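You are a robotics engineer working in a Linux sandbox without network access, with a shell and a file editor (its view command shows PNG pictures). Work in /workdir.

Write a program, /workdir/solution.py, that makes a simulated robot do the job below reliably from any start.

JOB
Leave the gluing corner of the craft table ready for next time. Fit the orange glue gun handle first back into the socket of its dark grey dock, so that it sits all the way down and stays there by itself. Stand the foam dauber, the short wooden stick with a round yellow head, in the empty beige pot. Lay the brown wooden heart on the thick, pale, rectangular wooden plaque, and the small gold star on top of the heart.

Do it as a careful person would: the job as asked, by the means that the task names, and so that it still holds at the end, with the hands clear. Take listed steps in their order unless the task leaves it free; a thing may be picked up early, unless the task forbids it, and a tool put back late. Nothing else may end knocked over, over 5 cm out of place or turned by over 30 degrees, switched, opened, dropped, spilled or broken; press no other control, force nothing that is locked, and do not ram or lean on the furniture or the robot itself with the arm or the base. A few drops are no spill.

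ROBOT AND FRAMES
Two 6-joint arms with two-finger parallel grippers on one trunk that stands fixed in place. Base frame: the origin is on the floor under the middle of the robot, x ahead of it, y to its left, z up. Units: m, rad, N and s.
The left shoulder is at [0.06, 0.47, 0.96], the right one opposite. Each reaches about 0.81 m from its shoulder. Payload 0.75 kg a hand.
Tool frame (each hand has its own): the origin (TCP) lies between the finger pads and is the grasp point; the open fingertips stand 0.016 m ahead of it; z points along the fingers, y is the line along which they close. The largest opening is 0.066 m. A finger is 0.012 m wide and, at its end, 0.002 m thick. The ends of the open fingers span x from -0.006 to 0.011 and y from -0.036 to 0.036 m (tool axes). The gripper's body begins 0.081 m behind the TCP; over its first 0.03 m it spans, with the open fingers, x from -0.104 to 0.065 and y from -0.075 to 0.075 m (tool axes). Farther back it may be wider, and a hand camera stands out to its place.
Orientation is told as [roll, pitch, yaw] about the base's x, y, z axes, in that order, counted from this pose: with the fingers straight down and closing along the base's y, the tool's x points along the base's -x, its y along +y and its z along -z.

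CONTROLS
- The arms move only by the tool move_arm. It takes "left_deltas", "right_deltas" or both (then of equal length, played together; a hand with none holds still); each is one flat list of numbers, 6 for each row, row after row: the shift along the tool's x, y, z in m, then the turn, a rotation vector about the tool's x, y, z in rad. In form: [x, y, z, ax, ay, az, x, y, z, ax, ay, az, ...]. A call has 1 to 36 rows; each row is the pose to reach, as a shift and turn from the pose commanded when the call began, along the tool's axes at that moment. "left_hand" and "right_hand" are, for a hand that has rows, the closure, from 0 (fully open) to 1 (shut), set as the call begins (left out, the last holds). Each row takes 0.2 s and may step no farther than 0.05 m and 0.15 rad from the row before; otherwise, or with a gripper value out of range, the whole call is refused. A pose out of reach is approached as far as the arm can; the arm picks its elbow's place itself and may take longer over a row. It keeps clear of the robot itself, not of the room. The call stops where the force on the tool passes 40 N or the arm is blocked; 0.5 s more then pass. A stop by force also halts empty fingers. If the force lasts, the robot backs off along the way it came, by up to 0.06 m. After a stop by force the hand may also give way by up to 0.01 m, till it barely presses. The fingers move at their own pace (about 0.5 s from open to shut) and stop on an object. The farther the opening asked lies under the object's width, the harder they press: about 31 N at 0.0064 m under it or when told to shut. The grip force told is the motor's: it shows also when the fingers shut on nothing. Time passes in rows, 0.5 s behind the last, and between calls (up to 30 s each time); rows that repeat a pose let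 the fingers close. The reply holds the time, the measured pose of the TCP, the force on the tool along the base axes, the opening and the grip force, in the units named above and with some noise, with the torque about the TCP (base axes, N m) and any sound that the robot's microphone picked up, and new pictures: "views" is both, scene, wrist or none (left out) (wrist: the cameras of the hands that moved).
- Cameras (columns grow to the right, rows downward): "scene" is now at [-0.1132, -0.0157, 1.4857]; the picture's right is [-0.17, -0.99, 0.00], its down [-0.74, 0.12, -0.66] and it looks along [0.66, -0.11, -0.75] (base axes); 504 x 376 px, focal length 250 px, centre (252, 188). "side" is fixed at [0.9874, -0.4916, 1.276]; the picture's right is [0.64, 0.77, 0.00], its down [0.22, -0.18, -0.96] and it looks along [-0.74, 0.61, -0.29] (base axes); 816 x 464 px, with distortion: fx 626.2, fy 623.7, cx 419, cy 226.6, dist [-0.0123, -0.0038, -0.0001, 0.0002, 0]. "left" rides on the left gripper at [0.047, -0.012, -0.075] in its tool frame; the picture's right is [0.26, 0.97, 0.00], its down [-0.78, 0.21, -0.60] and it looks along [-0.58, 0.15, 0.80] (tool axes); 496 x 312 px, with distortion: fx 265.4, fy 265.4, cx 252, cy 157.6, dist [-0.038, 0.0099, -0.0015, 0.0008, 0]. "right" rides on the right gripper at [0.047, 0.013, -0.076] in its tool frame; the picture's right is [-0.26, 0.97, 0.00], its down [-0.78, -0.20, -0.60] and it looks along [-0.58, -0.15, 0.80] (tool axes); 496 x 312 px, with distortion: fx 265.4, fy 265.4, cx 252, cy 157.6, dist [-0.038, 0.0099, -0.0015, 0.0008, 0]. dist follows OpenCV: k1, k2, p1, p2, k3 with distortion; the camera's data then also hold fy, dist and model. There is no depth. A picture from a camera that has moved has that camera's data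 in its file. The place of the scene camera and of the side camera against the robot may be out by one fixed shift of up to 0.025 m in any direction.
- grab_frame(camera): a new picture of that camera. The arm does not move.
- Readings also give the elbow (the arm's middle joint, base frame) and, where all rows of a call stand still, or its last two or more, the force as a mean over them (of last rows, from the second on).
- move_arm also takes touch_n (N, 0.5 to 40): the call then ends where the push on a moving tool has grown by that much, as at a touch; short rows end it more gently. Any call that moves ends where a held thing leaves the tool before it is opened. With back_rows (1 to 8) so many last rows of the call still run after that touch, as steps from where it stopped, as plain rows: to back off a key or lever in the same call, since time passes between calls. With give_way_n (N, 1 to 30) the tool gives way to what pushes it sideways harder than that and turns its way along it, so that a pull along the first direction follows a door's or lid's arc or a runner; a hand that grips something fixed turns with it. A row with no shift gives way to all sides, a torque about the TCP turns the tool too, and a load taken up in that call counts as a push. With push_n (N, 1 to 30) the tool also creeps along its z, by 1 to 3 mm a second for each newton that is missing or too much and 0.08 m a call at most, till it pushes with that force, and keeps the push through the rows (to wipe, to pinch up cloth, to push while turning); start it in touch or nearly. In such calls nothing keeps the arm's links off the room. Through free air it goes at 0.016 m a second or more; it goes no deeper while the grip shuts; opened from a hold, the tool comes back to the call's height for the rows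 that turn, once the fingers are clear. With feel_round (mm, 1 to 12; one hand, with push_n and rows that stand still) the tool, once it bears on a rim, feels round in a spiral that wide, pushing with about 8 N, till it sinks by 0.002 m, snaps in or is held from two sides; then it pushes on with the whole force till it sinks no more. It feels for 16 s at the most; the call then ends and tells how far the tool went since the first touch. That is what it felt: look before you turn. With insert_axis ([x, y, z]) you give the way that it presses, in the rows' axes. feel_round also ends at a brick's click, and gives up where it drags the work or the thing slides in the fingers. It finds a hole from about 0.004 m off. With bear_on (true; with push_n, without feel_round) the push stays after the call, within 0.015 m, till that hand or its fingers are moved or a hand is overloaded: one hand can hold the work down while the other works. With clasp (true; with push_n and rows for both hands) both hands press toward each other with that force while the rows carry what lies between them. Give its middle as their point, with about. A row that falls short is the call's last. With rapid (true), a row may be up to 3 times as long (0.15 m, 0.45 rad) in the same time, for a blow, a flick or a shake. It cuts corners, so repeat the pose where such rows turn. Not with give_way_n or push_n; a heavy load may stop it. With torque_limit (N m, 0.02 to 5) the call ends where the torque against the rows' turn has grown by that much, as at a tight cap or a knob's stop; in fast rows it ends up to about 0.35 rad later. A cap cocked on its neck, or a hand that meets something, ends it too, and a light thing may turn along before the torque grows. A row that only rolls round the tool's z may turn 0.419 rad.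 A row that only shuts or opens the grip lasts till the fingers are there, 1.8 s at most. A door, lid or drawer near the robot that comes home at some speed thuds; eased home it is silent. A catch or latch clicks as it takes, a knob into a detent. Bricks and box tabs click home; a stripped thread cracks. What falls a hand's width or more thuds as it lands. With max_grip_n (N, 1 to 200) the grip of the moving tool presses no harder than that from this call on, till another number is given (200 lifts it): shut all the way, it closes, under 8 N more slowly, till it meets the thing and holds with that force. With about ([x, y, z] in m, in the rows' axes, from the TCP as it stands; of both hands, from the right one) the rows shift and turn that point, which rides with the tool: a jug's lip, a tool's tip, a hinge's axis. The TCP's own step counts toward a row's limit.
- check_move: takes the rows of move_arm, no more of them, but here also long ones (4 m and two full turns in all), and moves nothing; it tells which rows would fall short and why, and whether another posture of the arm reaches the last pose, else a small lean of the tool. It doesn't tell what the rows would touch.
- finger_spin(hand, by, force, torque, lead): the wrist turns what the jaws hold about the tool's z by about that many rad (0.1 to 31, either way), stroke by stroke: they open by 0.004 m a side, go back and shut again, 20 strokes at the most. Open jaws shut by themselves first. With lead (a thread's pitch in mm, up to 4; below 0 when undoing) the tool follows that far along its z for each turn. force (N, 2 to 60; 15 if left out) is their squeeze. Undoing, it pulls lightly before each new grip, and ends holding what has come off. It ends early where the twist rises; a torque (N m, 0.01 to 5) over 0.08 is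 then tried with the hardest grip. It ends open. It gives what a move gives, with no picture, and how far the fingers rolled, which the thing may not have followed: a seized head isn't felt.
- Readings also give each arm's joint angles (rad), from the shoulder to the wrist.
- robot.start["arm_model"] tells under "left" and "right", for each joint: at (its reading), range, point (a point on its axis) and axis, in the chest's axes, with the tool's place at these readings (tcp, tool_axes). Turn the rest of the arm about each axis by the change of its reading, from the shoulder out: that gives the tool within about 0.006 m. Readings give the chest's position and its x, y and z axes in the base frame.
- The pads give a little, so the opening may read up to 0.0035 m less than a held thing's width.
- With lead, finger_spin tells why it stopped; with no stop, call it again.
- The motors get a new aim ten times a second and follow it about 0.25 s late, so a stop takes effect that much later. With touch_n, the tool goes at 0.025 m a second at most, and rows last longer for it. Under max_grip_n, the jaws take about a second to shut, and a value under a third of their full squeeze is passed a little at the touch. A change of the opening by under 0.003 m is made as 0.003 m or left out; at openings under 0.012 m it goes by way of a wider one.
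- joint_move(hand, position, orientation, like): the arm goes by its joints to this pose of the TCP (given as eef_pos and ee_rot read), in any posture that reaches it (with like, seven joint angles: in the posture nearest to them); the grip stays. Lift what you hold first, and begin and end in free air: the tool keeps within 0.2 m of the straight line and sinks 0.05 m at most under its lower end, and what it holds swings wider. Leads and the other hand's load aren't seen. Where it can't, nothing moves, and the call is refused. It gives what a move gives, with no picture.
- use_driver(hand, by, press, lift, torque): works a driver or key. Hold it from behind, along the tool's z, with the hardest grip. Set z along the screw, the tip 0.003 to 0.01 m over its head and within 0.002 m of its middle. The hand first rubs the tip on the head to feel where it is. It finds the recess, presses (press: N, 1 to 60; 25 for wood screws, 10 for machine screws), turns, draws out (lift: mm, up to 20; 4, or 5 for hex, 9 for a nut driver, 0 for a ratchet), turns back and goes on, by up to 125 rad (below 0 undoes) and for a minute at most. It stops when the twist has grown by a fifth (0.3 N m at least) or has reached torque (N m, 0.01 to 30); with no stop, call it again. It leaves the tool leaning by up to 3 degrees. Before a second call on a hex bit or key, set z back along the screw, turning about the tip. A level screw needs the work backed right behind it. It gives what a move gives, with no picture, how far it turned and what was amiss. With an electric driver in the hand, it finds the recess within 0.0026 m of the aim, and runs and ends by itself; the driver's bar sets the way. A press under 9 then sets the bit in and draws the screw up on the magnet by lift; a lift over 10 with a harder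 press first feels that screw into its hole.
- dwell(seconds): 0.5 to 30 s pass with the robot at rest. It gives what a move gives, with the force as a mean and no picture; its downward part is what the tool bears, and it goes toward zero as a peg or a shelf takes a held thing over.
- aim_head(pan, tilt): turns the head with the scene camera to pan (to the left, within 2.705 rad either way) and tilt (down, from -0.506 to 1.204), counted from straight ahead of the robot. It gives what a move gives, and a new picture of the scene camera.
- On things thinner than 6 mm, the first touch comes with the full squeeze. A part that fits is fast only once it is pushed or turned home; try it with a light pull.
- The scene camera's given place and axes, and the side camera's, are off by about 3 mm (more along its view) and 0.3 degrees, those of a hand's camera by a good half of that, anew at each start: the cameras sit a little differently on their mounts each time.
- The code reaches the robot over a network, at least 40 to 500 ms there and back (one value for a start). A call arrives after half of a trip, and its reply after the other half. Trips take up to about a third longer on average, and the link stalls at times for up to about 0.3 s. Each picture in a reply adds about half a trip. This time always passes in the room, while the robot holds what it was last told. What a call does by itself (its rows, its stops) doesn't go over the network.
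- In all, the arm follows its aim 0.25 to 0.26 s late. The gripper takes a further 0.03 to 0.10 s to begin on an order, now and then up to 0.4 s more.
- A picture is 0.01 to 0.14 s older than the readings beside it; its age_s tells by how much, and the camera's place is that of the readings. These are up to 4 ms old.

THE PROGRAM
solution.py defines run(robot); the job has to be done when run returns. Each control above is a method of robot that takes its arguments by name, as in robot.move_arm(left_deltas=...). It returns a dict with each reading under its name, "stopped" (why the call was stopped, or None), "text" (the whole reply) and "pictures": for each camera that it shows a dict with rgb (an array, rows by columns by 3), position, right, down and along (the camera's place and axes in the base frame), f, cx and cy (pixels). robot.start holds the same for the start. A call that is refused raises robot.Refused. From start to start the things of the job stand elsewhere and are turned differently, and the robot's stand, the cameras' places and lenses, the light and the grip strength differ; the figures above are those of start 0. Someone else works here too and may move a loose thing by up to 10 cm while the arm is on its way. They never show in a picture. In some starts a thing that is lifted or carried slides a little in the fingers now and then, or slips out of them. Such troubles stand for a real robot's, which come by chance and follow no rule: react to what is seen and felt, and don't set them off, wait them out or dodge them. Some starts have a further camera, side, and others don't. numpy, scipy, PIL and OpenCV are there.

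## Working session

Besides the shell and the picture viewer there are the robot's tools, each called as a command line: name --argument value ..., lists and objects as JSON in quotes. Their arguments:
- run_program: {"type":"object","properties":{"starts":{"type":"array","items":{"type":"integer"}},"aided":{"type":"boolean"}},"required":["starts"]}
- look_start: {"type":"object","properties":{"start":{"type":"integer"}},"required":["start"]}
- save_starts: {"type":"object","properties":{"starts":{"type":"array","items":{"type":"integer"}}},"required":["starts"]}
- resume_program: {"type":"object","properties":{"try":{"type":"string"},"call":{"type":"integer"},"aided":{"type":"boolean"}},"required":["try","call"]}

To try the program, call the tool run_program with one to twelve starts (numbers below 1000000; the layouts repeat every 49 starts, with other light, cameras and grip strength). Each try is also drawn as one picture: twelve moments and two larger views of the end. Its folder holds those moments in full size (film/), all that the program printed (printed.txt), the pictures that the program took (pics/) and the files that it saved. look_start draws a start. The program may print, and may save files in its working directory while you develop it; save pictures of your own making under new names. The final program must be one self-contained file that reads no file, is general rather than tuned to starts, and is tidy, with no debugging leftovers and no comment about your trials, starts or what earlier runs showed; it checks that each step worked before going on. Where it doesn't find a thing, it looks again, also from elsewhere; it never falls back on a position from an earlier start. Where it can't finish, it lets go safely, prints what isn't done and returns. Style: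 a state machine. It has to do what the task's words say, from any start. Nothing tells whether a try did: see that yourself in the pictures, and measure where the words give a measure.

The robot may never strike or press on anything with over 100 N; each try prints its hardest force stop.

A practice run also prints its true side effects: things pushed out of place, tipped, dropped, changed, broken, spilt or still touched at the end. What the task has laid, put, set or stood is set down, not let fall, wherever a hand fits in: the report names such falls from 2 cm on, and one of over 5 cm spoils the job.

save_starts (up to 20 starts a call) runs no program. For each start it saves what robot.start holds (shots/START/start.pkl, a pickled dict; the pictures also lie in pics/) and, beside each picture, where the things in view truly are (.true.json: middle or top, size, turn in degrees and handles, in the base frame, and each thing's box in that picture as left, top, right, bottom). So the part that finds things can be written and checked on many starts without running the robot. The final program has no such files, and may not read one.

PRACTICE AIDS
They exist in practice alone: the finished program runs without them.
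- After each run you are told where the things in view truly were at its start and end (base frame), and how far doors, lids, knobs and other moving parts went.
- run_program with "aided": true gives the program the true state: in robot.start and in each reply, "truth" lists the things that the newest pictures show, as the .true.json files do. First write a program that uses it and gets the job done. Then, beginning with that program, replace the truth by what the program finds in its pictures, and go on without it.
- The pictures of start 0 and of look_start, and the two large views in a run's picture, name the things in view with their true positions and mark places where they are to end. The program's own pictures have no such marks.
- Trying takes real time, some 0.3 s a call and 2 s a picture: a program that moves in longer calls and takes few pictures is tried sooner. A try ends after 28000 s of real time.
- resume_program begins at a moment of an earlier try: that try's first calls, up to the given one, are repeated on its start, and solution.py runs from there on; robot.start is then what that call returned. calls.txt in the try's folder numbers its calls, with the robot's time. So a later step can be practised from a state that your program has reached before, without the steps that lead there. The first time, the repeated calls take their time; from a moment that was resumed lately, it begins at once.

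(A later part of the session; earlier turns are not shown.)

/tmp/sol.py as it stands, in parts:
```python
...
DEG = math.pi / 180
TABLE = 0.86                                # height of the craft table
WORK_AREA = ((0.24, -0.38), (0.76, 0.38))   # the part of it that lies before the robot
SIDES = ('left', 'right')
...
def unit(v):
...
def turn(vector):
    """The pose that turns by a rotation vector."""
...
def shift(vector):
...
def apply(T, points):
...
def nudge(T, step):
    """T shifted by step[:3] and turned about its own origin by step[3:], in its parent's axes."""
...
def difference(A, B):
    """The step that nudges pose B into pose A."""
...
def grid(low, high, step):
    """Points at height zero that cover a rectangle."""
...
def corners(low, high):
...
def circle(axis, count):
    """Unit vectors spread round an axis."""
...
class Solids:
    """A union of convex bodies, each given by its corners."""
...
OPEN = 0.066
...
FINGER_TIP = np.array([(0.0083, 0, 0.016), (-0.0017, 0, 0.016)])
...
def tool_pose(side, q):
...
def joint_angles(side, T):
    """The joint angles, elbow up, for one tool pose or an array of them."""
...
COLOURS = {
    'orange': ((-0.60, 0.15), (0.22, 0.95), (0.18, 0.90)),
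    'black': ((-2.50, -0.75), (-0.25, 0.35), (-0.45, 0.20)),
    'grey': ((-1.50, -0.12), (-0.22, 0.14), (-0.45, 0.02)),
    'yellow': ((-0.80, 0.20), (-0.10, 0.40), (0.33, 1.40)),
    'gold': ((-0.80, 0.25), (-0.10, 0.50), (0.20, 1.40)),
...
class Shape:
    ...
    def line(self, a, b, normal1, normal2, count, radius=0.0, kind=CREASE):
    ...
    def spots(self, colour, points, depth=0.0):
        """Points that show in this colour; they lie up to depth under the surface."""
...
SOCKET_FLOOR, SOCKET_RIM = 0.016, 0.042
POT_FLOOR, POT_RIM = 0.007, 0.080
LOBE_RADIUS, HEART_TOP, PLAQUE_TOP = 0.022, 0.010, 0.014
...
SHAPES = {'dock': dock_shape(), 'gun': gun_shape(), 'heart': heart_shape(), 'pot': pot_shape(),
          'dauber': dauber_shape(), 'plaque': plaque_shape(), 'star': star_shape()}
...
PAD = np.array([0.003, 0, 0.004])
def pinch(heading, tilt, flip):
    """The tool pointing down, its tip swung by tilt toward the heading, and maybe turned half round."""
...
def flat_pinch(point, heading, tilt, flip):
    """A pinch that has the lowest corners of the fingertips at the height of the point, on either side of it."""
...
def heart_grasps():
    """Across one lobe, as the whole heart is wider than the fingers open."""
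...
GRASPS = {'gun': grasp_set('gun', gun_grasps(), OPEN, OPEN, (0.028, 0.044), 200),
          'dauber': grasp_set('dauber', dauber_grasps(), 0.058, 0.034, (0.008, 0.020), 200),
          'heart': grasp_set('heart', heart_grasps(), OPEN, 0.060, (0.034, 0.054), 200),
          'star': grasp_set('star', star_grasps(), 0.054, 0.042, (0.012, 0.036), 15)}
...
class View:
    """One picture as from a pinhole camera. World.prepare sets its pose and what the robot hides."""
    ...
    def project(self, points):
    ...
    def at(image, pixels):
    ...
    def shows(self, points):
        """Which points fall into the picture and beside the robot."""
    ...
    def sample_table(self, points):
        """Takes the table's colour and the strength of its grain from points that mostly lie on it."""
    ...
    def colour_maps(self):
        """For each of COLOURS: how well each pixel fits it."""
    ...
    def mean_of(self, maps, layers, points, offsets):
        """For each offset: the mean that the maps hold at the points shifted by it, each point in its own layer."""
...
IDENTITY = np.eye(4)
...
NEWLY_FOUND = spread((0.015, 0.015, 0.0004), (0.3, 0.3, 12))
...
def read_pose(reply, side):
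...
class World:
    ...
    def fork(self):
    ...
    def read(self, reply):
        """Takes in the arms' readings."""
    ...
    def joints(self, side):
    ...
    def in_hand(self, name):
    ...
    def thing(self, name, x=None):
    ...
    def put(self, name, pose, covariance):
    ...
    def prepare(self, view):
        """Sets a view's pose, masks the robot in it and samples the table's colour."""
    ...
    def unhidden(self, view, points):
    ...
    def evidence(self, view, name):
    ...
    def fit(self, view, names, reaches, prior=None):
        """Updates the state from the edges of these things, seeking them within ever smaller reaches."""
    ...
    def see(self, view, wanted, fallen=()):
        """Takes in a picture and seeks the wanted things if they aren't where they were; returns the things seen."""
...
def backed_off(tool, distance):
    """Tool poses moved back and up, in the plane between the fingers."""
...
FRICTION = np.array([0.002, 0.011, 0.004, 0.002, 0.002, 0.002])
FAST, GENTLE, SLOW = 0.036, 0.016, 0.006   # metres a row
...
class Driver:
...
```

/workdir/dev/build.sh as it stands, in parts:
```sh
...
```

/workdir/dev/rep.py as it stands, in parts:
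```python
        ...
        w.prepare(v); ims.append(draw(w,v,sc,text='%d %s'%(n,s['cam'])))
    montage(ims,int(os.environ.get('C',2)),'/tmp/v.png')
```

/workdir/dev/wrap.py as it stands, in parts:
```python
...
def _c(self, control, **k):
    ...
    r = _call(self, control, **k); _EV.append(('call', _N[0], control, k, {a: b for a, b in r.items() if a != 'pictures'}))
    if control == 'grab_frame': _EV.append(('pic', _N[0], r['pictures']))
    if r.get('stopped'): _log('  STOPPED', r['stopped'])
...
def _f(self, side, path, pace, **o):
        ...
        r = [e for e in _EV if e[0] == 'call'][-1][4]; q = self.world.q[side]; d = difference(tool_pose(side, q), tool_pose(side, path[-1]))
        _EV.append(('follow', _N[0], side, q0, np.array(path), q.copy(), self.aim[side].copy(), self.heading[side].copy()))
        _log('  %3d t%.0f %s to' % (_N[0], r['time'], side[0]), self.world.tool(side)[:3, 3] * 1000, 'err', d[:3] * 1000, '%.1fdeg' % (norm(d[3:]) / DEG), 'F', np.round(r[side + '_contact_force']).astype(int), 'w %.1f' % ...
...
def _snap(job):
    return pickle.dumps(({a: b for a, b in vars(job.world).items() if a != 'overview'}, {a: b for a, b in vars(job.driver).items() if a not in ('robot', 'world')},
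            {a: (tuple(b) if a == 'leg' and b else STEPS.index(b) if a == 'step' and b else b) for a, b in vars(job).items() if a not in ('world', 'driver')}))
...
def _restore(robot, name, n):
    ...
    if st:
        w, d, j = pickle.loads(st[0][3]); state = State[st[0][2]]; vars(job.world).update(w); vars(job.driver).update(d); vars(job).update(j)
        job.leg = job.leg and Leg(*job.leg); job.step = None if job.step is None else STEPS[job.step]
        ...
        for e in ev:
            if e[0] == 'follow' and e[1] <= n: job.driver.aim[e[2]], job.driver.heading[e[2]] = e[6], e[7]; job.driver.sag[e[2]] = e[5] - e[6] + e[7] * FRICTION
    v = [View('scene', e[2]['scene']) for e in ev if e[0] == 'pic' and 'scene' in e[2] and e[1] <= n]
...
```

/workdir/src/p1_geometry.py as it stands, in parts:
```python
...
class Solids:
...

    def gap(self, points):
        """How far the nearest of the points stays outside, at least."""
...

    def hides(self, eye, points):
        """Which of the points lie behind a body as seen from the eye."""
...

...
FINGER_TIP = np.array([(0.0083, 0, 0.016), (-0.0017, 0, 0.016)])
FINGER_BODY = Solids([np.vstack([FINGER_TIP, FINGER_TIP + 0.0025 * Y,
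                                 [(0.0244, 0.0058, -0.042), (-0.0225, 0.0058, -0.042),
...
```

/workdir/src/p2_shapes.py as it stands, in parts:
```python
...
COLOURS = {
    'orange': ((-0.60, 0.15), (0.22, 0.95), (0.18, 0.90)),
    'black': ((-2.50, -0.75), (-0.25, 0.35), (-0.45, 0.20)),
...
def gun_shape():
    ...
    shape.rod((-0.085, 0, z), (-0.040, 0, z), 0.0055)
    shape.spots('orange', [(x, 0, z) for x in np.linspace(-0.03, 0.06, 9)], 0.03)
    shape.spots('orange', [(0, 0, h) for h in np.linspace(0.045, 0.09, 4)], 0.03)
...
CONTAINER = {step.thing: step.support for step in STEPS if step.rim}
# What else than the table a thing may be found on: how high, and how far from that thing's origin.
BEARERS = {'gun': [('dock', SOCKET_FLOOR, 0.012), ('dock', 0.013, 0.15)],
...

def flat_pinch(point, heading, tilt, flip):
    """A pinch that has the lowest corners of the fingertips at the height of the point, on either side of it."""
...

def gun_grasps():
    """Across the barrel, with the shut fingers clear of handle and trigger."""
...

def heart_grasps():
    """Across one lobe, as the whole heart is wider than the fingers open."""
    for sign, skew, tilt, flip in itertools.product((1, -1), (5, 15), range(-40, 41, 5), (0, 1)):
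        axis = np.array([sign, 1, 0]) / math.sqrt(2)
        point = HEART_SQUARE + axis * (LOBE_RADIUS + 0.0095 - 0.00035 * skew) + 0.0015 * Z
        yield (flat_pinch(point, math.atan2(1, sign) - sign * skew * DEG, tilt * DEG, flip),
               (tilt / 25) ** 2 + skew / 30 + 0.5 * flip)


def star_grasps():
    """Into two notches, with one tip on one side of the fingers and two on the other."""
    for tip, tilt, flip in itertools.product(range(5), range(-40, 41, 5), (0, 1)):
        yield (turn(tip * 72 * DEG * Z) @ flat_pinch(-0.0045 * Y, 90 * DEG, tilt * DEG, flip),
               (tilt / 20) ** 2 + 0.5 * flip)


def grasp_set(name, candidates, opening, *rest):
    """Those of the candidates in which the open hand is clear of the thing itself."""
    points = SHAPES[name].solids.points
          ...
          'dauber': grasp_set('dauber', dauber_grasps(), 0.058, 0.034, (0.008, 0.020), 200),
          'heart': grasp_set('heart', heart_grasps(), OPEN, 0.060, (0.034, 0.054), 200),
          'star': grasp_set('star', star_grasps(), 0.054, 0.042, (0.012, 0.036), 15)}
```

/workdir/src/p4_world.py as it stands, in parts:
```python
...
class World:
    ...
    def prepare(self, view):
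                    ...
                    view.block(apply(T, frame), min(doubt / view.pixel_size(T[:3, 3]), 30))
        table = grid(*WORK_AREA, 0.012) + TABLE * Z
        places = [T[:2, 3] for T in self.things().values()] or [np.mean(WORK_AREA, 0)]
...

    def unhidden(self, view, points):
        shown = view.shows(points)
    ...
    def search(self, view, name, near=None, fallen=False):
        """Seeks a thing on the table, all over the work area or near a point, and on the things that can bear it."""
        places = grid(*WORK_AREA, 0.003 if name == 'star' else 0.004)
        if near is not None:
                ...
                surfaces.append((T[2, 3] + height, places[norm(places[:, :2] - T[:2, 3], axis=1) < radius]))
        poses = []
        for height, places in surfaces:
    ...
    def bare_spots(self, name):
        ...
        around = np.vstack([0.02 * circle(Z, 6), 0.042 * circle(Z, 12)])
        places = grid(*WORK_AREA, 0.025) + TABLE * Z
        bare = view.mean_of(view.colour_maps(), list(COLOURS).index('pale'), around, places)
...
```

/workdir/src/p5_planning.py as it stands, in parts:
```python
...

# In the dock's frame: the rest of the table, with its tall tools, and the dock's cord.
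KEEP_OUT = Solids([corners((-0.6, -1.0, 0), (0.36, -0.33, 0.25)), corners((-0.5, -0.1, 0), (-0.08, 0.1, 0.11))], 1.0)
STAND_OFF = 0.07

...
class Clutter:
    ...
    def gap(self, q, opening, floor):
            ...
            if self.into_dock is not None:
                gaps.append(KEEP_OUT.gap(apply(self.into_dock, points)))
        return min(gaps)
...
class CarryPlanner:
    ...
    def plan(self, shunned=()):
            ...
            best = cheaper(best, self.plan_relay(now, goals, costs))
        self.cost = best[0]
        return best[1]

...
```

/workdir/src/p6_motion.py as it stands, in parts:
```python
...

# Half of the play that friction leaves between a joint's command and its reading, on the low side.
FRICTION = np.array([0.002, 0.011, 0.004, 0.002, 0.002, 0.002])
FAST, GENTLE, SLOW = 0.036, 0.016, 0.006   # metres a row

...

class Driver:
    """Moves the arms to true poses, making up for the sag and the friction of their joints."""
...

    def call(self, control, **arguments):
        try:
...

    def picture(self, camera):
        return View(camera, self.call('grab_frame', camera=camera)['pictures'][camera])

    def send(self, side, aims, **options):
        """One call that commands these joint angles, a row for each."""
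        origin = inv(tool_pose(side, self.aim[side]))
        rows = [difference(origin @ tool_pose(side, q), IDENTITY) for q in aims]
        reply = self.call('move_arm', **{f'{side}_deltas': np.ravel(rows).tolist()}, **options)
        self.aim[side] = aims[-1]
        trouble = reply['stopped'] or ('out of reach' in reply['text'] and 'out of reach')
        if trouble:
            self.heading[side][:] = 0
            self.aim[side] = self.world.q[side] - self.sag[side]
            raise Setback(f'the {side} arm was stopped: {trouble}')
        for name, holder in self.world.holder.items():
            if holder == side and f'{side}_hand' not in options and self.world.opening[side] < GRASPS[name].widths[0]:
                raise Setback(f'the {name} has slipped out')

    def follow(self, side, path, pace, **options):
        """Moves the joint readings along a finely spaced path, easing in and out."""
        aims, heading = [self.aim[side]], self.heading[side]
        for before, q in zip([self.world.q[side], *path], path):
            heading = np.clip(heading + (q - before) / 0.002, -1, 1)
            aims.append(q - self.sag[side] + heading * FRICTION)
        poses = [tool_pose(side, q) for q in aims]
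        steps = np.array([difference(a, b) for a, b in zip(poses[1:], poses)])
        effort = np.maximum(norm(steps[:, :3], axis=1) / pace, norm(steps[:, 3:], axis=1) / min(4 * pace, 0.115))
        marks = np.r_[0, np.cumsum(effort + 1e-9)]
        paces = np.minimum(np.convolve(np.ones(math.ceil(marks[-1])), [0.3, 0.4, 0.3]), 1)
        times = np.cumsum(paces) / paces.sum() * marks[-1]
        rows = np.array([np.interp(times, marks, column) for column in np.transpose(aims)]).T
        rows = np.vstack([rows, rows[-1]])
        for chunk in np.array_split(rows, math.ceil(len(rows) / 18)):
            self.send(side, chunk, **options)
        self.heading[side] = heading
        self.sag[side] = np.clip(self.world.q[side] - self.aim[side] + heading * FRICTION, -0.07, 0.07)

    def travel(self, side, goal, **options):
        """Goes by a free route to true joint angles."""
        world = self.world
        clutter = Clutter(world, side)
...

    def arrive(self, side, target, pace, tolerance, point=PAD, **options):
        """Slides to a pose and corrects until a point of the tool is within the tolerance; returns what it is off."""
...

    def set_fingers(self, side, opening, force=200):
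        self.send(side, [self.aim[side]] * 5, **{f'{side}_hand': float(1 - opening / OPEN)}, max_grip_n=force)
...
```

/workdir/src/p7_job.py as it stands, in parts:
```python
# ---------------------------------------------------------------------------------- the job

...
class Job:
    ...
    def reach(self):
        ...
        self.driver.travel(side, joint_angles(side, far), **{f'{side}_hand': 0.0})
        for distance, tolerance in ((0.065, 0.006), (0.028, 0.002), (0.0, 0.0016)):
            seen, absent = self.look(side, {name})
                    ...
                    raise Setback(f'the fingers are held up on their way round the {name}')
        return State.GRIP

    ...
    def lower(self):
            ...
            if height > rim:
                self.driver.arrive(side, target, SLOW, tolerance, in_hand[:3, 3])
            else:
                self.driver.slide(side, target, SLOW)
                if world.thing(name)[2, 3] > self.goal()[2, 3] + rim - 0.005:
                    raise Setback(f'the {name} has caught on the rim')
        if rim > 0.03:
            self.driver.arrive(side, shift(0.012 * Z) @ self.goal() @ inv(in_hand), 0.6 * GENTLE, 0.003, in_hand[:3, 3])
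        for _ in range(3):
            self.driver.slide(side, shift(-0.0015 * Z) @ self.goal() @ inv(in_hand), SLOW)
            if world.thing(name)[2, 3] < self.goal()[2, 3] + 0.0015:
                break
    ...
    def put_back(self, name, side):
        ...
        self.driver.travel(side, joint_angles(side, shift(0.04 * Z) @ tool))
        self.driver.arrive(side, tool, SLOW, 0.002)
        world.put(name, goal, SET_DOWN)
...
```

```bash
cd /workdir; cat > dev/fr2.py <<'E'
from rep import *
np.set_printoptions(precision=0,suppress=True,linewidth=200)
ev=events(sys.argv[1]); side=sys.argv[2]; lo,hi=int(sys.argv[3]),int(sys.argv[4])
T=read_pose(ev[0][2],side); q0=joint_angles(side,T); a0=q0
for e in ev:
    if e[0]!='call': continue
    k,r=e[3],e[4]
    if side+'_deltas' in k: T=T@nudge(IDENTITY,np.array(k[side+'_deltas'][-6:]))
    if side+'_eef_pos' not in r: continue
    q=joint_angles(side,read_pose(r,side)); a=joint_angles(side,T)
    if lo<=e[1]<=hi: print(e[1],e[2][:4],'%.1f'%r['time'],'da',(a-a0)*1000,'dq',(q-q0)*1000,'q-a',(q-a)*1000)
    q0,a0=q,a
E
python dev/fr2.py 009_start7 left 12 47
```

```text
12 move 44.4 da [-443.  386. -106.  106. -262. -563.] dq [-448.  383. -102.  119. -271. -567.] q-a [ 5. -9.  8. -1. -2.  3.]
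14 move 46.9 da [  38.   39.   94.  -15. -124.    9.] dq [  27.   34.   85.  -12. -122.    7.] q-a [ -5. -13.  -1.   2.  -1.   0.]
15 move 48.4 da [ 7.  4.  1.  2. -2. -3.] dq [ 9. 13. -1.  1.  4. -5.] q-a [-3. -4. -3.  2.  5. -2.]
16 move 50.2 da [ -5. -31.   2.  -0.  -6.   5.] dq [ 0.  0. -2. -5.  0.  7.] q-a [ 2. 26. -7. -3. 11.  1.]
17 move 51.7 da [-4. -9.  4.  8. -6. -7.] dq [-4. -2.  3.  9. -6. -1.] q-a [ 2. 33. -9. -1. 10.  7.]
19 move 54.4 da [ 13.  35.  36.  -1. -55.  -0.] dq [  7.  -0.  28.   0. -49.  -5.] q-a [ -3.  -2. -17.  -0.  16.   3.]
20 move 56.1 da [ 1. 13.  8. -1. -6.  8.] dq [  0.   7.  17.   0. -16.   4.] q-a [-4. -8. -8.  1.  5. -1.]
21 move 57.7 da [ 2. 14. -4.  1. -5. -5.] dq [ 2. 15. -4. -1.  0.  1.] q-a [-3. -7. -8. -1. 10.  4.]
23 move 60.5 da [-0.  0.  0.  0.  0. -0.] dq [-0.  0. -0.  2. -2. -4.] q-a [-4. -6. -9.  1.  8. -0.]
24 dwel 62.1 da [0. 0. 0. 0. 0. 0.] dq [0. 0. 0. 0. 0. 0.] q-a [-4. -6. -9.  1.  8. -0.]
26 move 65.0 da [ -0. -48. -45.  -7.  66.  17.] dq [  1.  -4. -34.  -5.  57.  15.] q-a [-2. 38.  3.  3. -0. -2.]
28 dwel 80.8 da [0. 0. 0. 0. 0. 0.] dq [ 2. -9. -9. -1.  2.  1.] q-a [-0. 29. -6.  2.  2. -1.]
30 move 83.3 da [ -4.  26.  42.   9. -61. -19.] dq [ -0.   1.  43.   5. -54. -13.] q-a [ 4.  3. -6. -2.  9.  6.]
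31 move 84.9 da [-4. 12.  0.  1. -5. -4.] dq [ -5.  -0.   8.   3. -10. -10.] q-a [ 2. -9.  2. -0.  3. -0.]
32 move 86.4 da [  5.  12. -16.  -4.   9.  10.] dq [ 1. 10. -8. -2.  2.  7.] q-a [ -2. -11.  10.   1.  -4.  -3.]
33 move 88.0 da [0. 0. 0. 0. 0. 0.] dq [ 0.  4. -7.  0.  6. -1.] q-a [-2. -7.  3.  2.  3. -4.]
34 move 90.7 da [ -25.  -93. -180.  -17.  251.   44.] dq [ -21.  -56. -170.  -17.  243.   42.] q-a [ 3. 30. 13.  1. -6. -5.]
36 move 92.8 da [ -87. -113.  130. -111.  -94.   43.] dq [ -91. -113.  115. -105.  -85.   38.] q-a [ -1.  30.  -2.   7.   3. -10.]
38 move 95.1 da [100. 118. -58. 114.  14. -20.] dq [ 94.  79. -53. 105.  18. -11.] q-a [-7. -9.  2. -2.  7. -1.]
40 move 97.7 da [  13.   53.  101.   13. -137.  -28.] dq [  14.   49.   99.   18. -141.  -31.] q-a [ -7. -14.  -1.   3.   3.  -5.]
42 move 100.2 da [  4.  28.  19.  -2. -37.  -9.] dq [  8.  26.  23.  -1. -44.  -6.] q-a [ -3. -15.   3.   4.  -4.  -2.]
43 move 101.7 da [ -8.   1. -12.  -0.  11.  -2.] dq [-3.  8. -9. -1. 16.  1.] q-a [ 2. -9.  6.  3.  1.  1.]
44 move 103.3 da [ -1. -29.  13.   2. -13.  -4.] dq [-0. -1.  0. -2. -7. -2.] q-a [ 2. 19. -7. -1.  7.  3.]
45 move 105.0 da [  3.  10.  12.   5. -17.  -5.] dq [ -0.  -1.  15.   0. -19.  -1.] q-a [-1.  9. -4. -6.  4.  7.]
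46 move 106.6 da [ 3. 17. -7.  4.  5. -4.] dq [  0.   1.  -2.  10.   2. -10.] q-a [-4. -7.  1.  0.  2.  1.]
```

```bash
cd /workdir; cat > dev/fr3.py <<'E'
from rep import *
np.set_printoptions(precision=1,suppress=True,linewidth=200)
for run in sys.argv[1:]:
    ev=events(run); st=ev[0][2]; M={s:inv(read_pose(st,s))@View(s,st['pictures'][s]).given for s in SIDES}; D=[]
    for e in ev:
        if e[0]=='call' and 'left_eef_pos' in e[4]: last=e
        if e[0]=='pic':
            for s in SIDES:
                if s in e[2] and s+'_deltas' in last[3]:
                    T=View(s,e[2][s]).given@inv(M[s]); D.append(np.r_[joint_angles(s,T)-joint_angles(s,read_pose(last[4],s)),difference(T,read_pose(last[4],s))[:3]]*1000)
    D=np.array(D); print(run,len(D),'rms move after reply',np.sqrt((D**2).mean(0)),'max',abs(D).max(0))
    for s in SIDES:
        R=[]
        for e in ev:
            if e[0]=='follow' and e[2]==s:
                _,n,_,q0,path,q,aim,head=e; P=np.vstack([q0,path]); R.append(np.r_[q-aim,head*(abs(q-q0)>.012),q])
        R=np.array(R)
        for j in range(6):
            a,b=R[R[:,6+j]>.99,j]*1000,R[R[:,6+j]<-.99,j]*1000
            if len(a)>1 and len(b)>1: print(' ',s,j,'pos %.1f+-%.1f (%d) neg %.1f+-%.1f (%d)'%(a.mean(),a.std(),len(a),b.mean(),b.std(),len(b)))
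E
python dev/fr3.py 006 009_start7; python - <<'E'
import sys; sys.path.insert(0,'/workdir/dev')
from rep import *
ev=events('006'); print([e for e in ev if e[0]=='call' and e[2]=='grab_frame'][0][4].keys())
E
```

```text
006 36 rms move after reply [0.7 2.5 4.2 1.2 1.9 1.9 0.5 0.8 0.4] max [ 1.4  5.9 11.4  3.   6.2  5.2  1.3  2.   1. ]
  left 0 pos 13.6+-17.7 (18) neg 2.4+-2.3 (11)
  left 1 pos -12.8+-2.6 (17) neg 14.3+-7.4 (16)
  left 2 pos 1.7+-4.9 (21) neg 10.7+-5.2 (16)
  left 3 pos -4.7+-11.2 (11) neg -5.4+-11.3 (19)
  left 4 pos -7.3+-3.3 (14) neg 3.7+-4.5 (29)
  left 5 pos -1.8+-6.8 (20) neg 17.1+-13.1 (12)
  right 0 pos -6.0+-3.1 (12) neg -13.9+-6.3 (14)
  right 1 pos -5.9+-5.1 (18) neg 15.8+-2.7 (11)
  right 2 pos -4.6+-3.0 (15) neg 3.8+-4.6 (16)
  right 3 pos -1.2+-5.6 (14) neg 12.2+-7.3 (13)
  right 4 pos -3.0+-3.4 (15) neg 8.9+-3.7 (18)
  right 5 pos -9.4+-7.7 (16) neg -1.5+-6.4 (16)
009_start7 15 rms move after reply [0.4 0.7 1.4 0.8 1.4 1.4 0.2 0.2 0.2] max [1.  1.6 2.9 1.5 2.8 2.5 0.4 0.3 0.3]
  left 0 pos 4.4+-13.9 (6) neg 3.6+-3.0 (5)
  left 1 pos -10.0+-3.3 (10) neg 23.8+-8.1 (6)
  left 2 pos -2.8+-6.8 (13) neg 6.7+-5.7 (8)
  left 3 pos -3.3+-8.0 (5) neg 1.3+-2.7 (6)
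  left 4 pos -2.0+-6.4 (9) neg 4.3+-5.1 (13)
  left 5 pos 0.8+-9.2 (8) neg 2.6+-4.1 (5)
dict_keys(['stopped', 'text', 'taken', 'truth'])
```

```bash
cd /workdir; cat > dev/col2.py <<'E'
from rep import *
np.set_printoptions(precision=2,suppress=True,linewidth=200)
for run in sys.argv[1:]:
  S=sees(events(run))
  for n,s in S.items():
    w=world(s['after']); v=View(s['cam'],s['pic']); w.prepare(v); t=v.table_colour+12; o=''
    for k,c in (('gun',0),('dock',0),('heart',7)):
        if k not in w.known: continue
        sh=SHAPES[k]; P=apply(w.thing(k),sh.spot); ok=w.unhidden(v,P+unit(v.eye-P)*sh.spot_depth[:,None])&(sh.spot_colour==c)
        if ok.sum()>1:
            r,g,b=np.log((np.median(v.at(v.rgb,v.project(P[ok])),0)+12)/t); o+=' %s %5.2f %5.2f %5.2f'%(k[:3],r,r-g,g-b)
    if n<60 or n>105 and n%3==0: print(n,s['cam'][0],'table %3.0f %5.2f %5.2f'%(t[0],np.log(t[0]/t[1]),np.log(t[1]/t[2])),'grain %.4f'%v.grain,o)
E
python dev/col2.py 006; grep -n "SEE\|to \[" runs/009_start1/log.txt | tail -6 | cut -c1-200
```

```text
4 s table 230  0.12  0.24 grain 0.0076  gun -0.06  0.46  0.53 doc -0.01  0.41  0.37 hea -0.28  0.29  0.05
6 l table 201  0.13  0.23 grain 0.0032  doc  0.00  0.43  0.39 hea -0.48  0.48  0.13
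9 r table 254  0.14  0.29 grain 0.0048  gun -0.05  0.47  0.42 doc -0.00  0.46  0.43 hea -0.37  0.38  0.05
13 r table 262  0.15  0.30 grain 0.0033  gun  0.02  0.13  0.12 doc -0.00  0.45  0.45
15 r table 231  0.24  0.40 grain 0.0034  gun  0.01  0.15  0.06 doc -0.01  0.38  0.34
17 r table 240  0.48  0.58 grain 0.0030  gun -0.02  0.03 -0.06
25 r table 158  0.72  0.53 grain 0.0029  gun -0.08  0.10 -0.04 doc  0.41 -0.12  0.24
29 l table 211  0.21  0.34 grain 0.0020  gun  0.02  0.34  0.37 doc  0.04  0.39  0.32 hea -0.44  0.52  0.06
30 r table 255  0.46  0.68 grain 0.0020  gun -0.28  0.37 -0.04
32 l table 208  0.24  0.35 grain 0.0021  gun  0.02  0.36  0.41 doc  0.05  0.36  0.32 hea -0.43  0.49  0.07
33 r table 238  0.47  0.69 grain 0.0020  gun -0.21  0.23 -0.09
35 l table 194  0.24  0.37 grain 0.0022  gun  0.02  0.37  0.40 doc  0.05  0.35  0.31 hea -0.42  0.48  0.03
36 r table 237  0.47  0.69 grain 0.0021  gun -0.29  0.34 -0.05
44 r table 227  0.33  0.56 grain 0.0063  gun  0.05  0.20  0.21
45 l table 207  0.25  0.37 grain 0.0026  gun  0.06  0.09  0.11 doc  0.05  0.34  0.31 hea -0.43  0.49  0.03
50 l table 189  0.22  0.35 grain 0.0044  gun  0.02  0.23  0.34 doc  0.01  0.34  0.33 hea -0.33  0.33 -0.01
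55 r table 254  0.18  0.32 grain 0.0068  gun -0.05  0.44  0.42 doc  0.01  0.43  0.42 hea -0.25  0.47  0.09
59 l table 220  0.24  0.33 grain 0.0055  gun  0.05  0.14  0.32 doc  0.02  0.32  0.33 hea -0.29  0.31 -0.01
108 l table 214  0.15  0.28 grain 0.0023  gun  0.03  0.15  0.12 doc  0.02  0.41  0.39 hea -0.47  0.53  0.11
117 l table 211  0.13  0.22 grain 0.0020  gun -0.37  0.84  0.45 hea -0.59  0.52  0.14
126 l table 225  0.10  0.17 grain 0.0020  doc -0.02  0.45  0.49 hea -0.52  0.61  0.22
129 r table 246  0.14  0.28 grain 0.0028 
132 r table 259  0.14  0.28 grain 0.0032 
135 r table 249  0.14  0.28 grain 0.0034 
144 r table 253  0.13  0.28 grain 0.0029 
147 l table 197  0.18  0.29 grain 0.0024  gun  0.05  0.17  0.13 hea -0.50  0.51  0.10
162 r table 230  0.14  0.18 grain 0.0026  gun -0.80  0.73  0.40 doc -0.00  0.40  0.37 hea -0.36  0.34  0.07
165 s table 229  0.12  0.26 grain 0.0078  gun  0.01  0.24  0.36 doc -0.01  0.40  0.37 hea -0.29  0.35  0.05
9:    9 SEE right 0.5s |doc 78 84 83 d0.8,0.1 |gun 99 79 99 d2.4,0.1 |hea 86 74 99 d1.7,0.1 |dau? 16 48 59 d1.4,0.0 |pla 34 38 80 d0.3,0.6 |sta? 99 22 57 d1.2,0.1
10:   10 t37 r to [ 305.  -467.  1200.7] err [0.4 3.  4.9] 1.6deg F [12  0 11] w 65.9
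11:   12 t42 r to [337.6 -19.4 933.4] err [  3.5  -9.7 -14.5] 2.4deg F [ -9 -21  -2] w 65.9
12:   13 SEE right 0.4s |doc 44 84 99 d0.3,0.1 |gun 42 92 99 d0.0,0.0 |HEA 64 76 94 d59.4,2.8 |pla? 55 19 56 d0.2,0.0
13:   14 t46 r to [395.3  13.6 903.7] err [0.1 1.  0.4] 0.2deg F [-16 -28  -4] w 65.9
14:   15 SEE right 0.5s |doc 54 83 83 d0.3,0.0 |gun 36 90 99 d0.2,0.1 |HEA 87 75 81 d33.7,2.2 |dau 19 90 99 d0.1,9.5 |pla? 49 25 59 d0.1,0.0
```

```bash
cd /workdir; python - <<'E'
import sys; sys.path.insert(0,'/workdir/dev')
from rep import *
S=sees(events('006')); s=S[165]; w=world(s['after']); v=View('scene',s['pic']); w.prepare(v)
D=w.thing('dock'); 
# top-down rectified picture in the dock's frame
xs=np.arange(-.45,.45,.001); ys=np.arange(-.6,.42,.001)
G=np.stack([*np.meshgrid(xs,ys,indexing='ij'),np.zeros((len(xs),len(ys)))],-1)
im=v.at(v.rgb,v.project(apply(D,G.reshape(-1,3))).reshape(len(xs),len(ys),2)).astype(np.uint8)[...,::-1].copy()
for x in np.arange(-.4,.45,.1): r=int(round((x+.45)*1000)); cv2.line(im,(0,r),(1020,r),(255,0,0),1); cv2.putText(im,'%.1f'%x,(2,r),0,.5,(255,0,0),2)
for y in np.arange(-.5,.42,.1): c=int(round((y+.6)*1000)); cv2.line(im,(c,0),(c,900),(255,0,0),1); cv2.putText(im,'%.1f'%y,(c,14),0,.5,(255,0,0),2)
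cv2.imwrite('/tmp/v.png',im)
E
```

```text
(no output)
```

View /tmp/v.png

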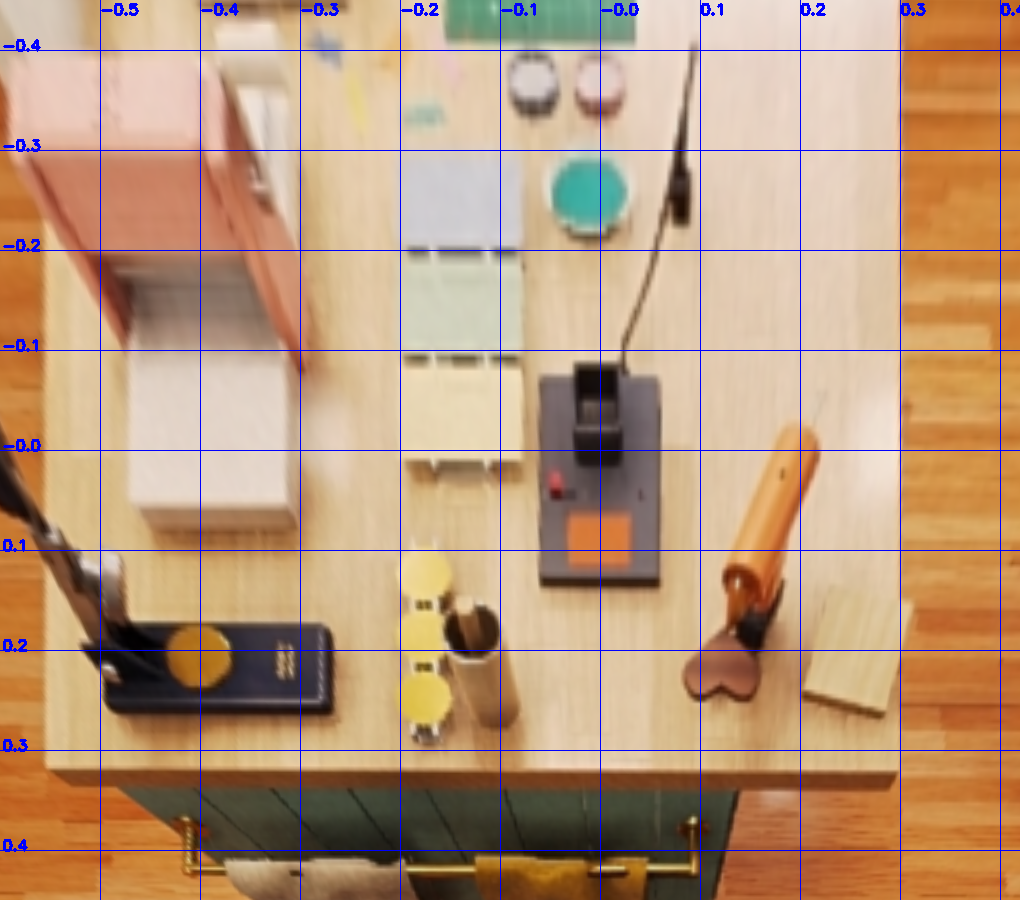

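```bash
cd /workdir; cat > dev/ed.py <<'E'
def ed(part,*pairs):
    import glob
    p=glob.glob('/workdir/src/p%d*.py'%part)[0] if isinstance(part,int) else part; s=open(p).read()
    for a,b in zip(pairs[::2],pairs[1::2]):
        assert s.count(a)==1,(p,s.count(a),a[:70]); s=s.replace(a,b)
    open(p,'w').write(s)
def cut(part,start,end,new):
    import glob
    p=glob.glob('/workdir/src/p%d*.py'%part)[0] if isinstance(part,int) else part; s=open(p).read()
    assert s.count(start)==1,(s.count(start),start); i=s.index(start); j=s.index(end,i+1) if end else len(s)
    open(p,'w').write(s[:i]+new+s[j:])
E
cd dev; python - <<'E'
from ed import *
cut(1,'    def gap(self, points):','    def hides','''    def gaps(self, points):
        """How far each of the points stays outside, at least; negative inside."""
        return np.maximum.reduceat(self.normals @ points.T + self.offsets, self.first).min(0)

    def gap(self, points):
        return self.gaps(points).min() if len(points) else 1.0

''')
cut(2,'# What else than the table','# ------','''# What else than the table a thing may be found on, and how high.
BEARERS = {'gun': [('dock', SOCKET_FLOOR), ('dock', 0.012)],
           'dauber': [('pot', POT_FLOOR), ('dock', 0.012)],
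           'heart': [('plaque', PLAQUE_TOP), ('dock', 0.012)],
           'star': [('heart', HEART_TOP), ('plaque', PLAQUE_TOP), ('dock', 0.012)]}

# The table's fittings, in the dock's frame: the corner of its top, the racks with cards and seals,
# and the spaces of the tall tools and of the dock's cord.
CORNER = Solids([corners((-0.14, -0.21, -1), (0.32, 0.30, 1))], 1.0)
RACKS = [corners((-0.3, -0.2, -0.1), (0.03, -0.075, 0.016)), corners((0.11, -0.195, -0.1), (0.29, -0.145, 0.016))]
FITTINGS = Solids(RACKS + [corners((-0.6, -1.0, -0.1), (0.36, -0.33, 0.25)),
                           corners((-0.5, -0.1, -0.1), (-0.08, 0.1, 0.11))], 1.0)

''')
cut(2,'def flat_pinch','def gun_grasps','''def flat_pinch(point, heading, tilt, flip, thickness):
    """A pinch of a flat thing, and how far its fingers reach back and ahead of the point within that thickness.

    The lowest corners of the fingertips are at the height of the point.
    """
    tool = pinch(heading, tilt, flip)
    face = apply(tool, FINGER_FACE)
    lowest = face[:, 2].min()
    along = face[face[:, 2] < lowest + thickness] @ (math.cos(heading), math.sin(heading), 0)
    return shift(point - lowest * Z) @ tool, along.min(), along.max()


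''')
cut(2,'def heart_grasps','def grasp_set','''def heart_grasps():
    """The heart is wider than the fingers open: they take the wedge between its top and one straight side."""
    half_angle, top = 22.5 * DEG, 0.0351
    for sign, width, tilt, flip in itertools.product((1, -1), (0.056, 0.050), range(-40, 56, 5), (0, 1)):
        inward = np.array([-sign * math.cos(half_angle), -math.sin(half_angle), 0])
        middle = (2 * top * sign, top, 0.0015) + inward * width / 2 / math.tan(half_angle)
        tool, _, ahead = flat_pinch(middle, math.atan2(inward[1], inward[0]), tilt * DEG, flip, 0.008)
        yield shift(-ahead * inward) @ tool, ((tilt - 15) / 25) ** 2 + (0.056 - width) / 0.006 + 0.5 * flip


def star_grasps():
    """Between one tip and the two opposite."""
    for tip, tilt, flip in itertools.product(range(10), range(-40, 41, 5), (0, 1)):
        tool, back, ahead = flat_pinch(0.0015 * Y * (-1) ** tip, 0, tilt * DEG, flip, 0.003)
        yield turn(tip * 36 * DEG * Z) @ shift(-(back + ahead) / 2 * X) @ tool, (tilt / 15) ** 2 + 0.5 * flip


''')
ed(2,"OPEN, 0.060, (0.034, 0.054), 200)","OPEN, OPEN, (0.042, 0.063), 7)","0.054, 0.042, (0.012, 0.036), 15)","0.054, 0.044, (0.020, 0.036), 7)")
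ed(1,'''FINGER_BODY = Solids(''','''FINGER_FACE = np.vstack([np.linspace(FINGER_TIP[0], corner, 60)
                         for corner in (FINGER_TIP[1], (0.0244, 0, -0.042))] + [np.linspace(FINGER_TIP[1], (-0.0225, 0, -0.042), 60)])
FINGER_BODY = Solids(''')
cut(5,"# In the dock's frame: the rest","STAND_OFF","")
ed(5,"KEEP_OUT.gap(","FITTINGS.gap(","        self.cost = best[0]\n","")
cut(4,"        table = grid(*WORK_AREA, 0.012)","    def unhidden",'''        table = self.table_points(0.012, 0.012)
        view.sample_table(table[self.unhidden(view, table)])

    def table_points(self, step, margin):
        """Points on the free part of the table's corner, or all over the work area while the dock is unknown."""
        points = grid(*WORK_AREA, step) + TABLE * Z
        if 'dock' not in self.known:
            return points
        local = apply(inv(self.thing('dock')), points)
        return points[(CORNER.gaps(local) < -margin) & (FITTINGS.gaps(local) > margin)]

''')
cut(4,"        places = grid(*WORK_AREA, 0.003 if","        poses = []",'''        places = grid(*WORK_AREA, 0.004) + TABLE * Z
        if name != 'dock':
            places = self.table_points(0.003 if name == 'star' else 0.004, 0.2 * SHAPES[name].extent * (name != 'gun'))
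        if near is not None:
            places = places[norm(places[:, :2] - near[:2], axis=1) < 0.15]
        places = places[view.shows(places + SHAPES[name].solids.points[:, 2].mean() * Z)] - TABLE * Z
        surfaces = [(TABLE, places)]
        for other, height in BEARERS.get(name, ()):
            if other in self.known and other not in self.holder:
                T = self.thing(other)
                below = apply(inv(T), places + (T[2, 3] + height - 0.002) * Z)
                surfaces.append((T[2, 3] + height, places[SHAPES[other].solids.gaps(below) < 0]))
''')
cut(4,"        places = grid(*WORK_AREA, 0.025)",None,'''        places = self.table_points(0.025, 0.04)
        bare = view.mean_of(view.colour_maps(), list(COLOURS).index('pale'), around, places)
        return spots + list(places[bare > 0.9])

''')
ed(2,"'orange': ((-0.60, 0.15), (0.22, 0.95), (0.18, 0.90))","'orange': ((-0.85, 0.15), (0.16, 0.95), (0.14, 0.90))",
"shape.spots('orange', [(x, 0, z) for x in np.linspace(-0.03, 0.06, 9)], 0.03)",
"shape.spots('orange', [(x, 0, z) + 0.011 * out for x, out in zip(np.linspace(-0.03, 0.06, 12), circle(X, 4).tolist() * 3 * np.ones((1, 3)))], 0.035)")
ed(2,"zip(np.linspace(-0.03, 0.06, 12), circle(X, 4).tolist() * 3 * np.ones((1, 3)))], 0.035)","\n                           zip(np.linspace(-0.03, 0.06, 12), itertools.cycle(circle(X, 4)))], 0.035)")
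cut(6,"# Half of the play","FAST, GENTLE","")
cut(6,"class Driver:","    def call",'''class Lag:
    """How far each joint's reading trails its command: by a sag, and by friction against the way it last turned."""

    def __init__(self):
        friction = np.array([0.003, 0.016, 0.0045, 0.003, 0.005, 0.004])
        self.mean = np.c_[[0, 0.004, 0.002, 0, 0, 0], friction]
        self.P = np.array([np.diag([0.01, 0.3 * play]) ** 2 for play in friction])
        self.heading = np.zeros(6)

    def at(self, heading):
        return self.mean[:, 0] - heading * self.mean[:, 1]

    def learn(self, lag, wanted, moved):
        """Takes in the lag after a move; a joint that has stuck has more friction than its lag shows."""
        stuck = (abs(wanted) > 0.002) & (moved / np.where(wanted, wanted, 1) < 0.3)
        self.P[:, 0, 0] += 0.0015 ** 2 + (0.02 * norm(wanted)) ** 2
        H = np.c_[np.ones(6), -self.heading]
        PH = np.einsum('jab,jb->ja', self.P, H)
        gain = PH / ((H * PH).sum(1) + np.where(abs(wanted) > 0.002, 0.002, 0.01) ** 2)[:, None]
        self.mean += gain * (lag - 0.003 * stuck * self.heading - self.at(self.heading))[:, None]
        self.mean[:, 1] = np.clip(self.mean[:, 1], 0, 0.03)
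        self.P -= gain[:, :, None] * PH[:, None, :]


class Driver:
    """Moves the arms to true poses, making up for the sag and the friction of their joints."""

    def __init__(self, robot, world):
        self.robot, self.world = robot, world
        self.aim = {side: world.q[side].copy() for side in SIDES}
        self.lag = {side: Lag() for side in SIDES}

''')
cut(6,"    def picture","    def travel",'''    def picture(self, camera):
        """A picture together with fresh readings."""
        side, views = (camera, 'wrist') if camera in SIDES else (next(iter(self.world.holder.values()), 'left'), 'scene')
        return View(camera, self.send(side, [self.aim[side]], views=views)['pictures'][camera])

    def send(self, side, aims, **options):
        """One call that commands these joint angles, a row for each."""
        origin = inv(tool_pose(side, self.aim[side]))
        rows = [difference(origin @ tool_pose(side, q), IDENTITY) for q in aims]
        reply = self.call('move_arm', **{f'{side}_deltas': np.ravel(rows).tolist()}, **options)
        self.aim[side] = aims[-1]
        trouble = reply['stopped'] or ('out of reach' in reply['text'] and 'out of reach')
        if trouble:
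            self.lag[side].heading[:] = 0
            self.aim[side] = self.world.q[side].copy()
            raise Setback(f'the {side} arm was stopped: {trouble}')
        for name, holder in self.world.holder.items():
            if f'{holder}_hand' not in options and self.world.opening[holder] < GRASPS[name].widths[0]:
                raise Setback(f'the {name} has slipped out')
        return reply

    def follow(self, side, path, pace, in_touch=False, **options):
        """Moves the joint readings along a finely spaced path, easing in and out."""
        lag, start = self.lag[side], self.world.q[side]
        aims = [self.aim[side]]
        for before, q in zip([start, *path], path):
            lag.heading = np.clip(lag.heading + (q - before) / 0.002, -1, 1)
            aims.append(q - lag.at(lag.heading))
        poses = [tool_pose(side, q) for q in aims]
        steps = np.array([difference(a, b) for a, b in zip(poses[1:], poses)])
        effort = np.maximum(norm(steps[:, :3], axis=1) / pace, norm(steps[:, 3:], axis=1) / min(4 * pace, 0.115))
        marks = np.r_[0, np.cumsum(effort + 1e-9)]
        paces = np.minimum(np.convolve(np.ones(math.ceil(marks[-1])), [0.3, 0.4, 0.3]), 1)
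        times = np.cumsum(paces) / paces.sum() * marks[-1]
        rows = np.array([np.interp(times, marks, column) for column in np.transpose(aims)]).T
        rows = np.vstack([rows, rows[-1], rows[-1]])
        for chunk in np.array_split(rows, math.ceil(len(rows) / 24)):
            self.send(side, chunk, **options)
        if not in_touch:
            lag.learn(self.world.q[side] - self.aim[side], path[-1] - start, self.world.q[side] - start)

''')
cut(6,"    def arrive","    def set_fingers",'''    def arrive(self, side, target, pace, sideways, upright, point=PAD, **options):
        """Slides to a pose and corrects until a point of the tool is within both tolerances; returns what it is off."""
        for _ in range(4):
            self.slide(side, target, pace, **options)
            error = apply(self.world.tool(side), point) - apply(target, point)
            if norm(error[:2]) < sideways and abs(error[2]) < upright:
                break
            pace, options = SLOW, {}
        return error

''')
cut(7,"        for distance, tolerance in ((0.065","        return State.GRIP",'''        for distance, sideways in ((0.065, 0.008), (0.028, 0.003), (0.009, 0.002)):
            seen, absent = self.look(side, {name})
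            moved = difference(world.thing(name), planned)
            if absent or norm(moved[:3]) > 0.012 or norm(moved[3:]) > 12 * DEG:
                self.confirmed -= absent
                self.driver.slide(side, far, GENTLE)
                return State.PLAN
            self.driver.arrive(side, backed_off(world.thing(name) @ grasp, distance), GENTLE if distance > 0.02 else SLOW,
                               sideways, 0.005, **{f'{side}_hand': float(1 - opening / OPEN)})
        target = world.thing(name) @ grasp
        if name == 'star':
            self.driver.slide(side, shift(-0.002 * Z) @ target, SLOW, in_touch=True)
        elif norm(self.driver.arrive(side, target, SLOW, 0.0025, 0.0022)) > 0.006:
            raise Setback(f'the fingers are held up on their way round the {name}')
''')
ed(7,"self.driver.arrive(side, target, SLOW, tolerance, in_hand[:3, 3])","self.driver.arrive(side, target, SLOW, tolerance, 0.004, in_hand[:3, 3])",
"                self.driver.slide(side, target, SLOW)\n","                self.driver.slide(side, target, SLOW, in_touch=True)\n",
"0.6 * GENTLE, 0.003, in_hand[:3, 3])","0.6 * GENTLE, 0.003, 0.005, in_hand[:3, 3])",
'''        for _ in range(3):
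            self.driver.slide(side, shift(-0.0015 * Z) @ self.goal() @ inv(in_hand), SLOW)
''','''        for depth in (0.002, 0.005):
            self.driver.slide(side, shift(-depth * Z) @ self.goal() @ inv(in_hand), SLOW, in_touch=True)
''',"self.driver.arrive(side, tool, SLOW, 0.002)","self.driver.arrive(side, tool, SLOW, 0.005, 0.003)")
ed('wrap.py',"self.heading[side].copy()))","self.lag[side].heading.copy()))",
"    if control == 'grab_frame': _EV","    if r.get('pictures'): _EV",
"job.driver.aim[e[2]], job.driver.heading[e[2]] = e[6], e[7]; job.driver.sag[e[2]] = e[5] - e[6] + e[7] * FRICTION","job.driver.aim[e[2]], job.driver.lag[e[2]].heading = e[6], e[7]; job.driver.lag[e[2]].learn(e[5] - e[6], e[4][-1] - e[3], e[5] - e[3])",
"{a: b for a, b in vars(job.driver).items() if a not in ('robot', 'world')}","(job.driver.aim, {s: vars(l) for s, l in job.driver.lag.items()})",
"vars(job.driver).update(d);","job.driver.aim = d[0]; [vars(job.driver.lag[s]).update(d[1][s]) for s in SIDES];")
E
cd ..; dev/build.sh; cat > dev/fr4.py <<'E'
from rep import *
for run in sys.argv[1:]:
    ev=events(run); L={s:Lag() for s in SIDES}; E=[]
    for e in ev:
        if e[0]=='follow':
            _,n,s,q0,path,q,aim,head=e; l=L[s]; l.heading=head; want=path[-1]-q0
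            ok=(abs(head)>.99)&(abs(q-q0)>.004)
            if norm(want)<.4: E.append(np.where(ok,(q-aim-l.at(head))*1000,np.nan))
            l.learn(q-aim,want,q-q0)
    print(run,np.sqrt(np.nanmean(np.array(E)**2,0)),[(L[s].mean[:,1]*1000).round(1).tolist() for s in SIDES])
E
python dev/fr4.py 006 009_start7; python - <<'E'
import sys; sys.path.insert(0,'/workdir/dev')
from rep import *
print({k:len(g.poses) for k,g in GRASPS.items()})
for run,st in (('006',0),('009_start1',1),('009_start7',7)):
    S=sees(events(run)); s=S[4]; w=world(s['before']); v=View('scene',s['pic']); t=time.time(); seen=w.see(v,s['wanted']); W=load(st)[1]
    print(run,'%.1fs'%(time.time()-t),{k:(err(k,w.thing(k),W[k]).round().tolist(),np.round(w.evidence(v,k)[1:],2).tolist()) for k in ('plaque','star','gun') if k in w.known})
E
```

```text
1886 solution.py
006 [1.571 4.57  5.624 4.235 4.819 5.052] [[3.1, 15.6, 5.1, 2.4, 4.8, 4.1], [2.2, 21.2, 5.7, 3.6, 5.0, 5.5]]
009_start7 [2.65  4.483 5.764 4.175 6.077 4.116] [[3.2, 19.2, 6.0, 3.0, 3.9, 3.8], [2.8, 16.9, 4.8, 3.0, 4.8, 3.7]]
{'gun': 1116, 'dauber': 432, 'heart': 160, 'star': 340}
006 11.9s {'plaque': ([3.0, -2.0, -0.0, -1.0], [0.71, 1.0]), 'star': ([2.0, 2.0, 0.0, 1.0], [0.88, 1.0]), 'gun': ([6.0, -1.0, -0.0, 2.0], [0.8, 0.95])}
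009_start1 10.8s {'plaque': ([-8.0, -2.0, -0.0, -0.0], [0.69, 1.0]), 'star': ([-152.0, 213.0, 12.0, -1.0], [0.72, 0.6]), 'gun': ([-6.0, -2.0, 0.0, 1.0], [0.85, 0.86])}
009_start7 11.8s {'plaque': ([257.0, 107.0, 0.0, 37.0], [0.5, 1.0]), 'star': ([-167.0, 131.0, 10.0, 22.0], [0.57, 0.53]), 'gun': ([3.0, -5.0, 0.0, 0.0], [0.85, 0.73])}
```

```bash
cd /workdir; cat > /tmp/a.py <<'E'
import sys; sys.path.insert(0,'/workdir/dev')
from rep import *
ims=[]
for run,st in (('009_start1',1),('009_start7',7)):
    S=sees(events(run)); s=S[4]; w=world(s['before']); v=View('scene',s['pic']); seen=w.see(v,s['wanted']); W=load(st)[1]
    ims.append(draw(w,v,5)[500:1150,800:1700])
    off=w.thing('heart')[:3,3]-W['heart'][:3,3]
    for k in ('plaque','star'):
        t=w.fork(); t.put(k,shift(off)@W[k],NEWLY_FOUND); t.fit(v,[k],np.linspace(2,2,6)); print(k,np.round(t.evidence(v,k),2),err(k,t.thing(k),W[k]))
    cm=v.colour_maps(); ims.append(cv2.resize((np.dstack([cm[8],cm[4],cm[4]])*255).astype(np.uint8),None,fx=5,fy=5,interpolation=0)[500:1150,800:1700])
montage(ims,2,'/tmp/v.png')
E
python /tmp/a.py
```

```text
plaque [1.   0.71 1.  ] [-7.575 -1.587 -0.011 -0.244]
star [1.   0.79 0.86] [-8.819  1.299  0.002  0.565]
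plaque [1.   0.69 1.  ] [ 0.319 -3.72   0.004  0.936]
star [1.   0.86 1.  ] [-0.258 -3.544  0.006  0.047]
```

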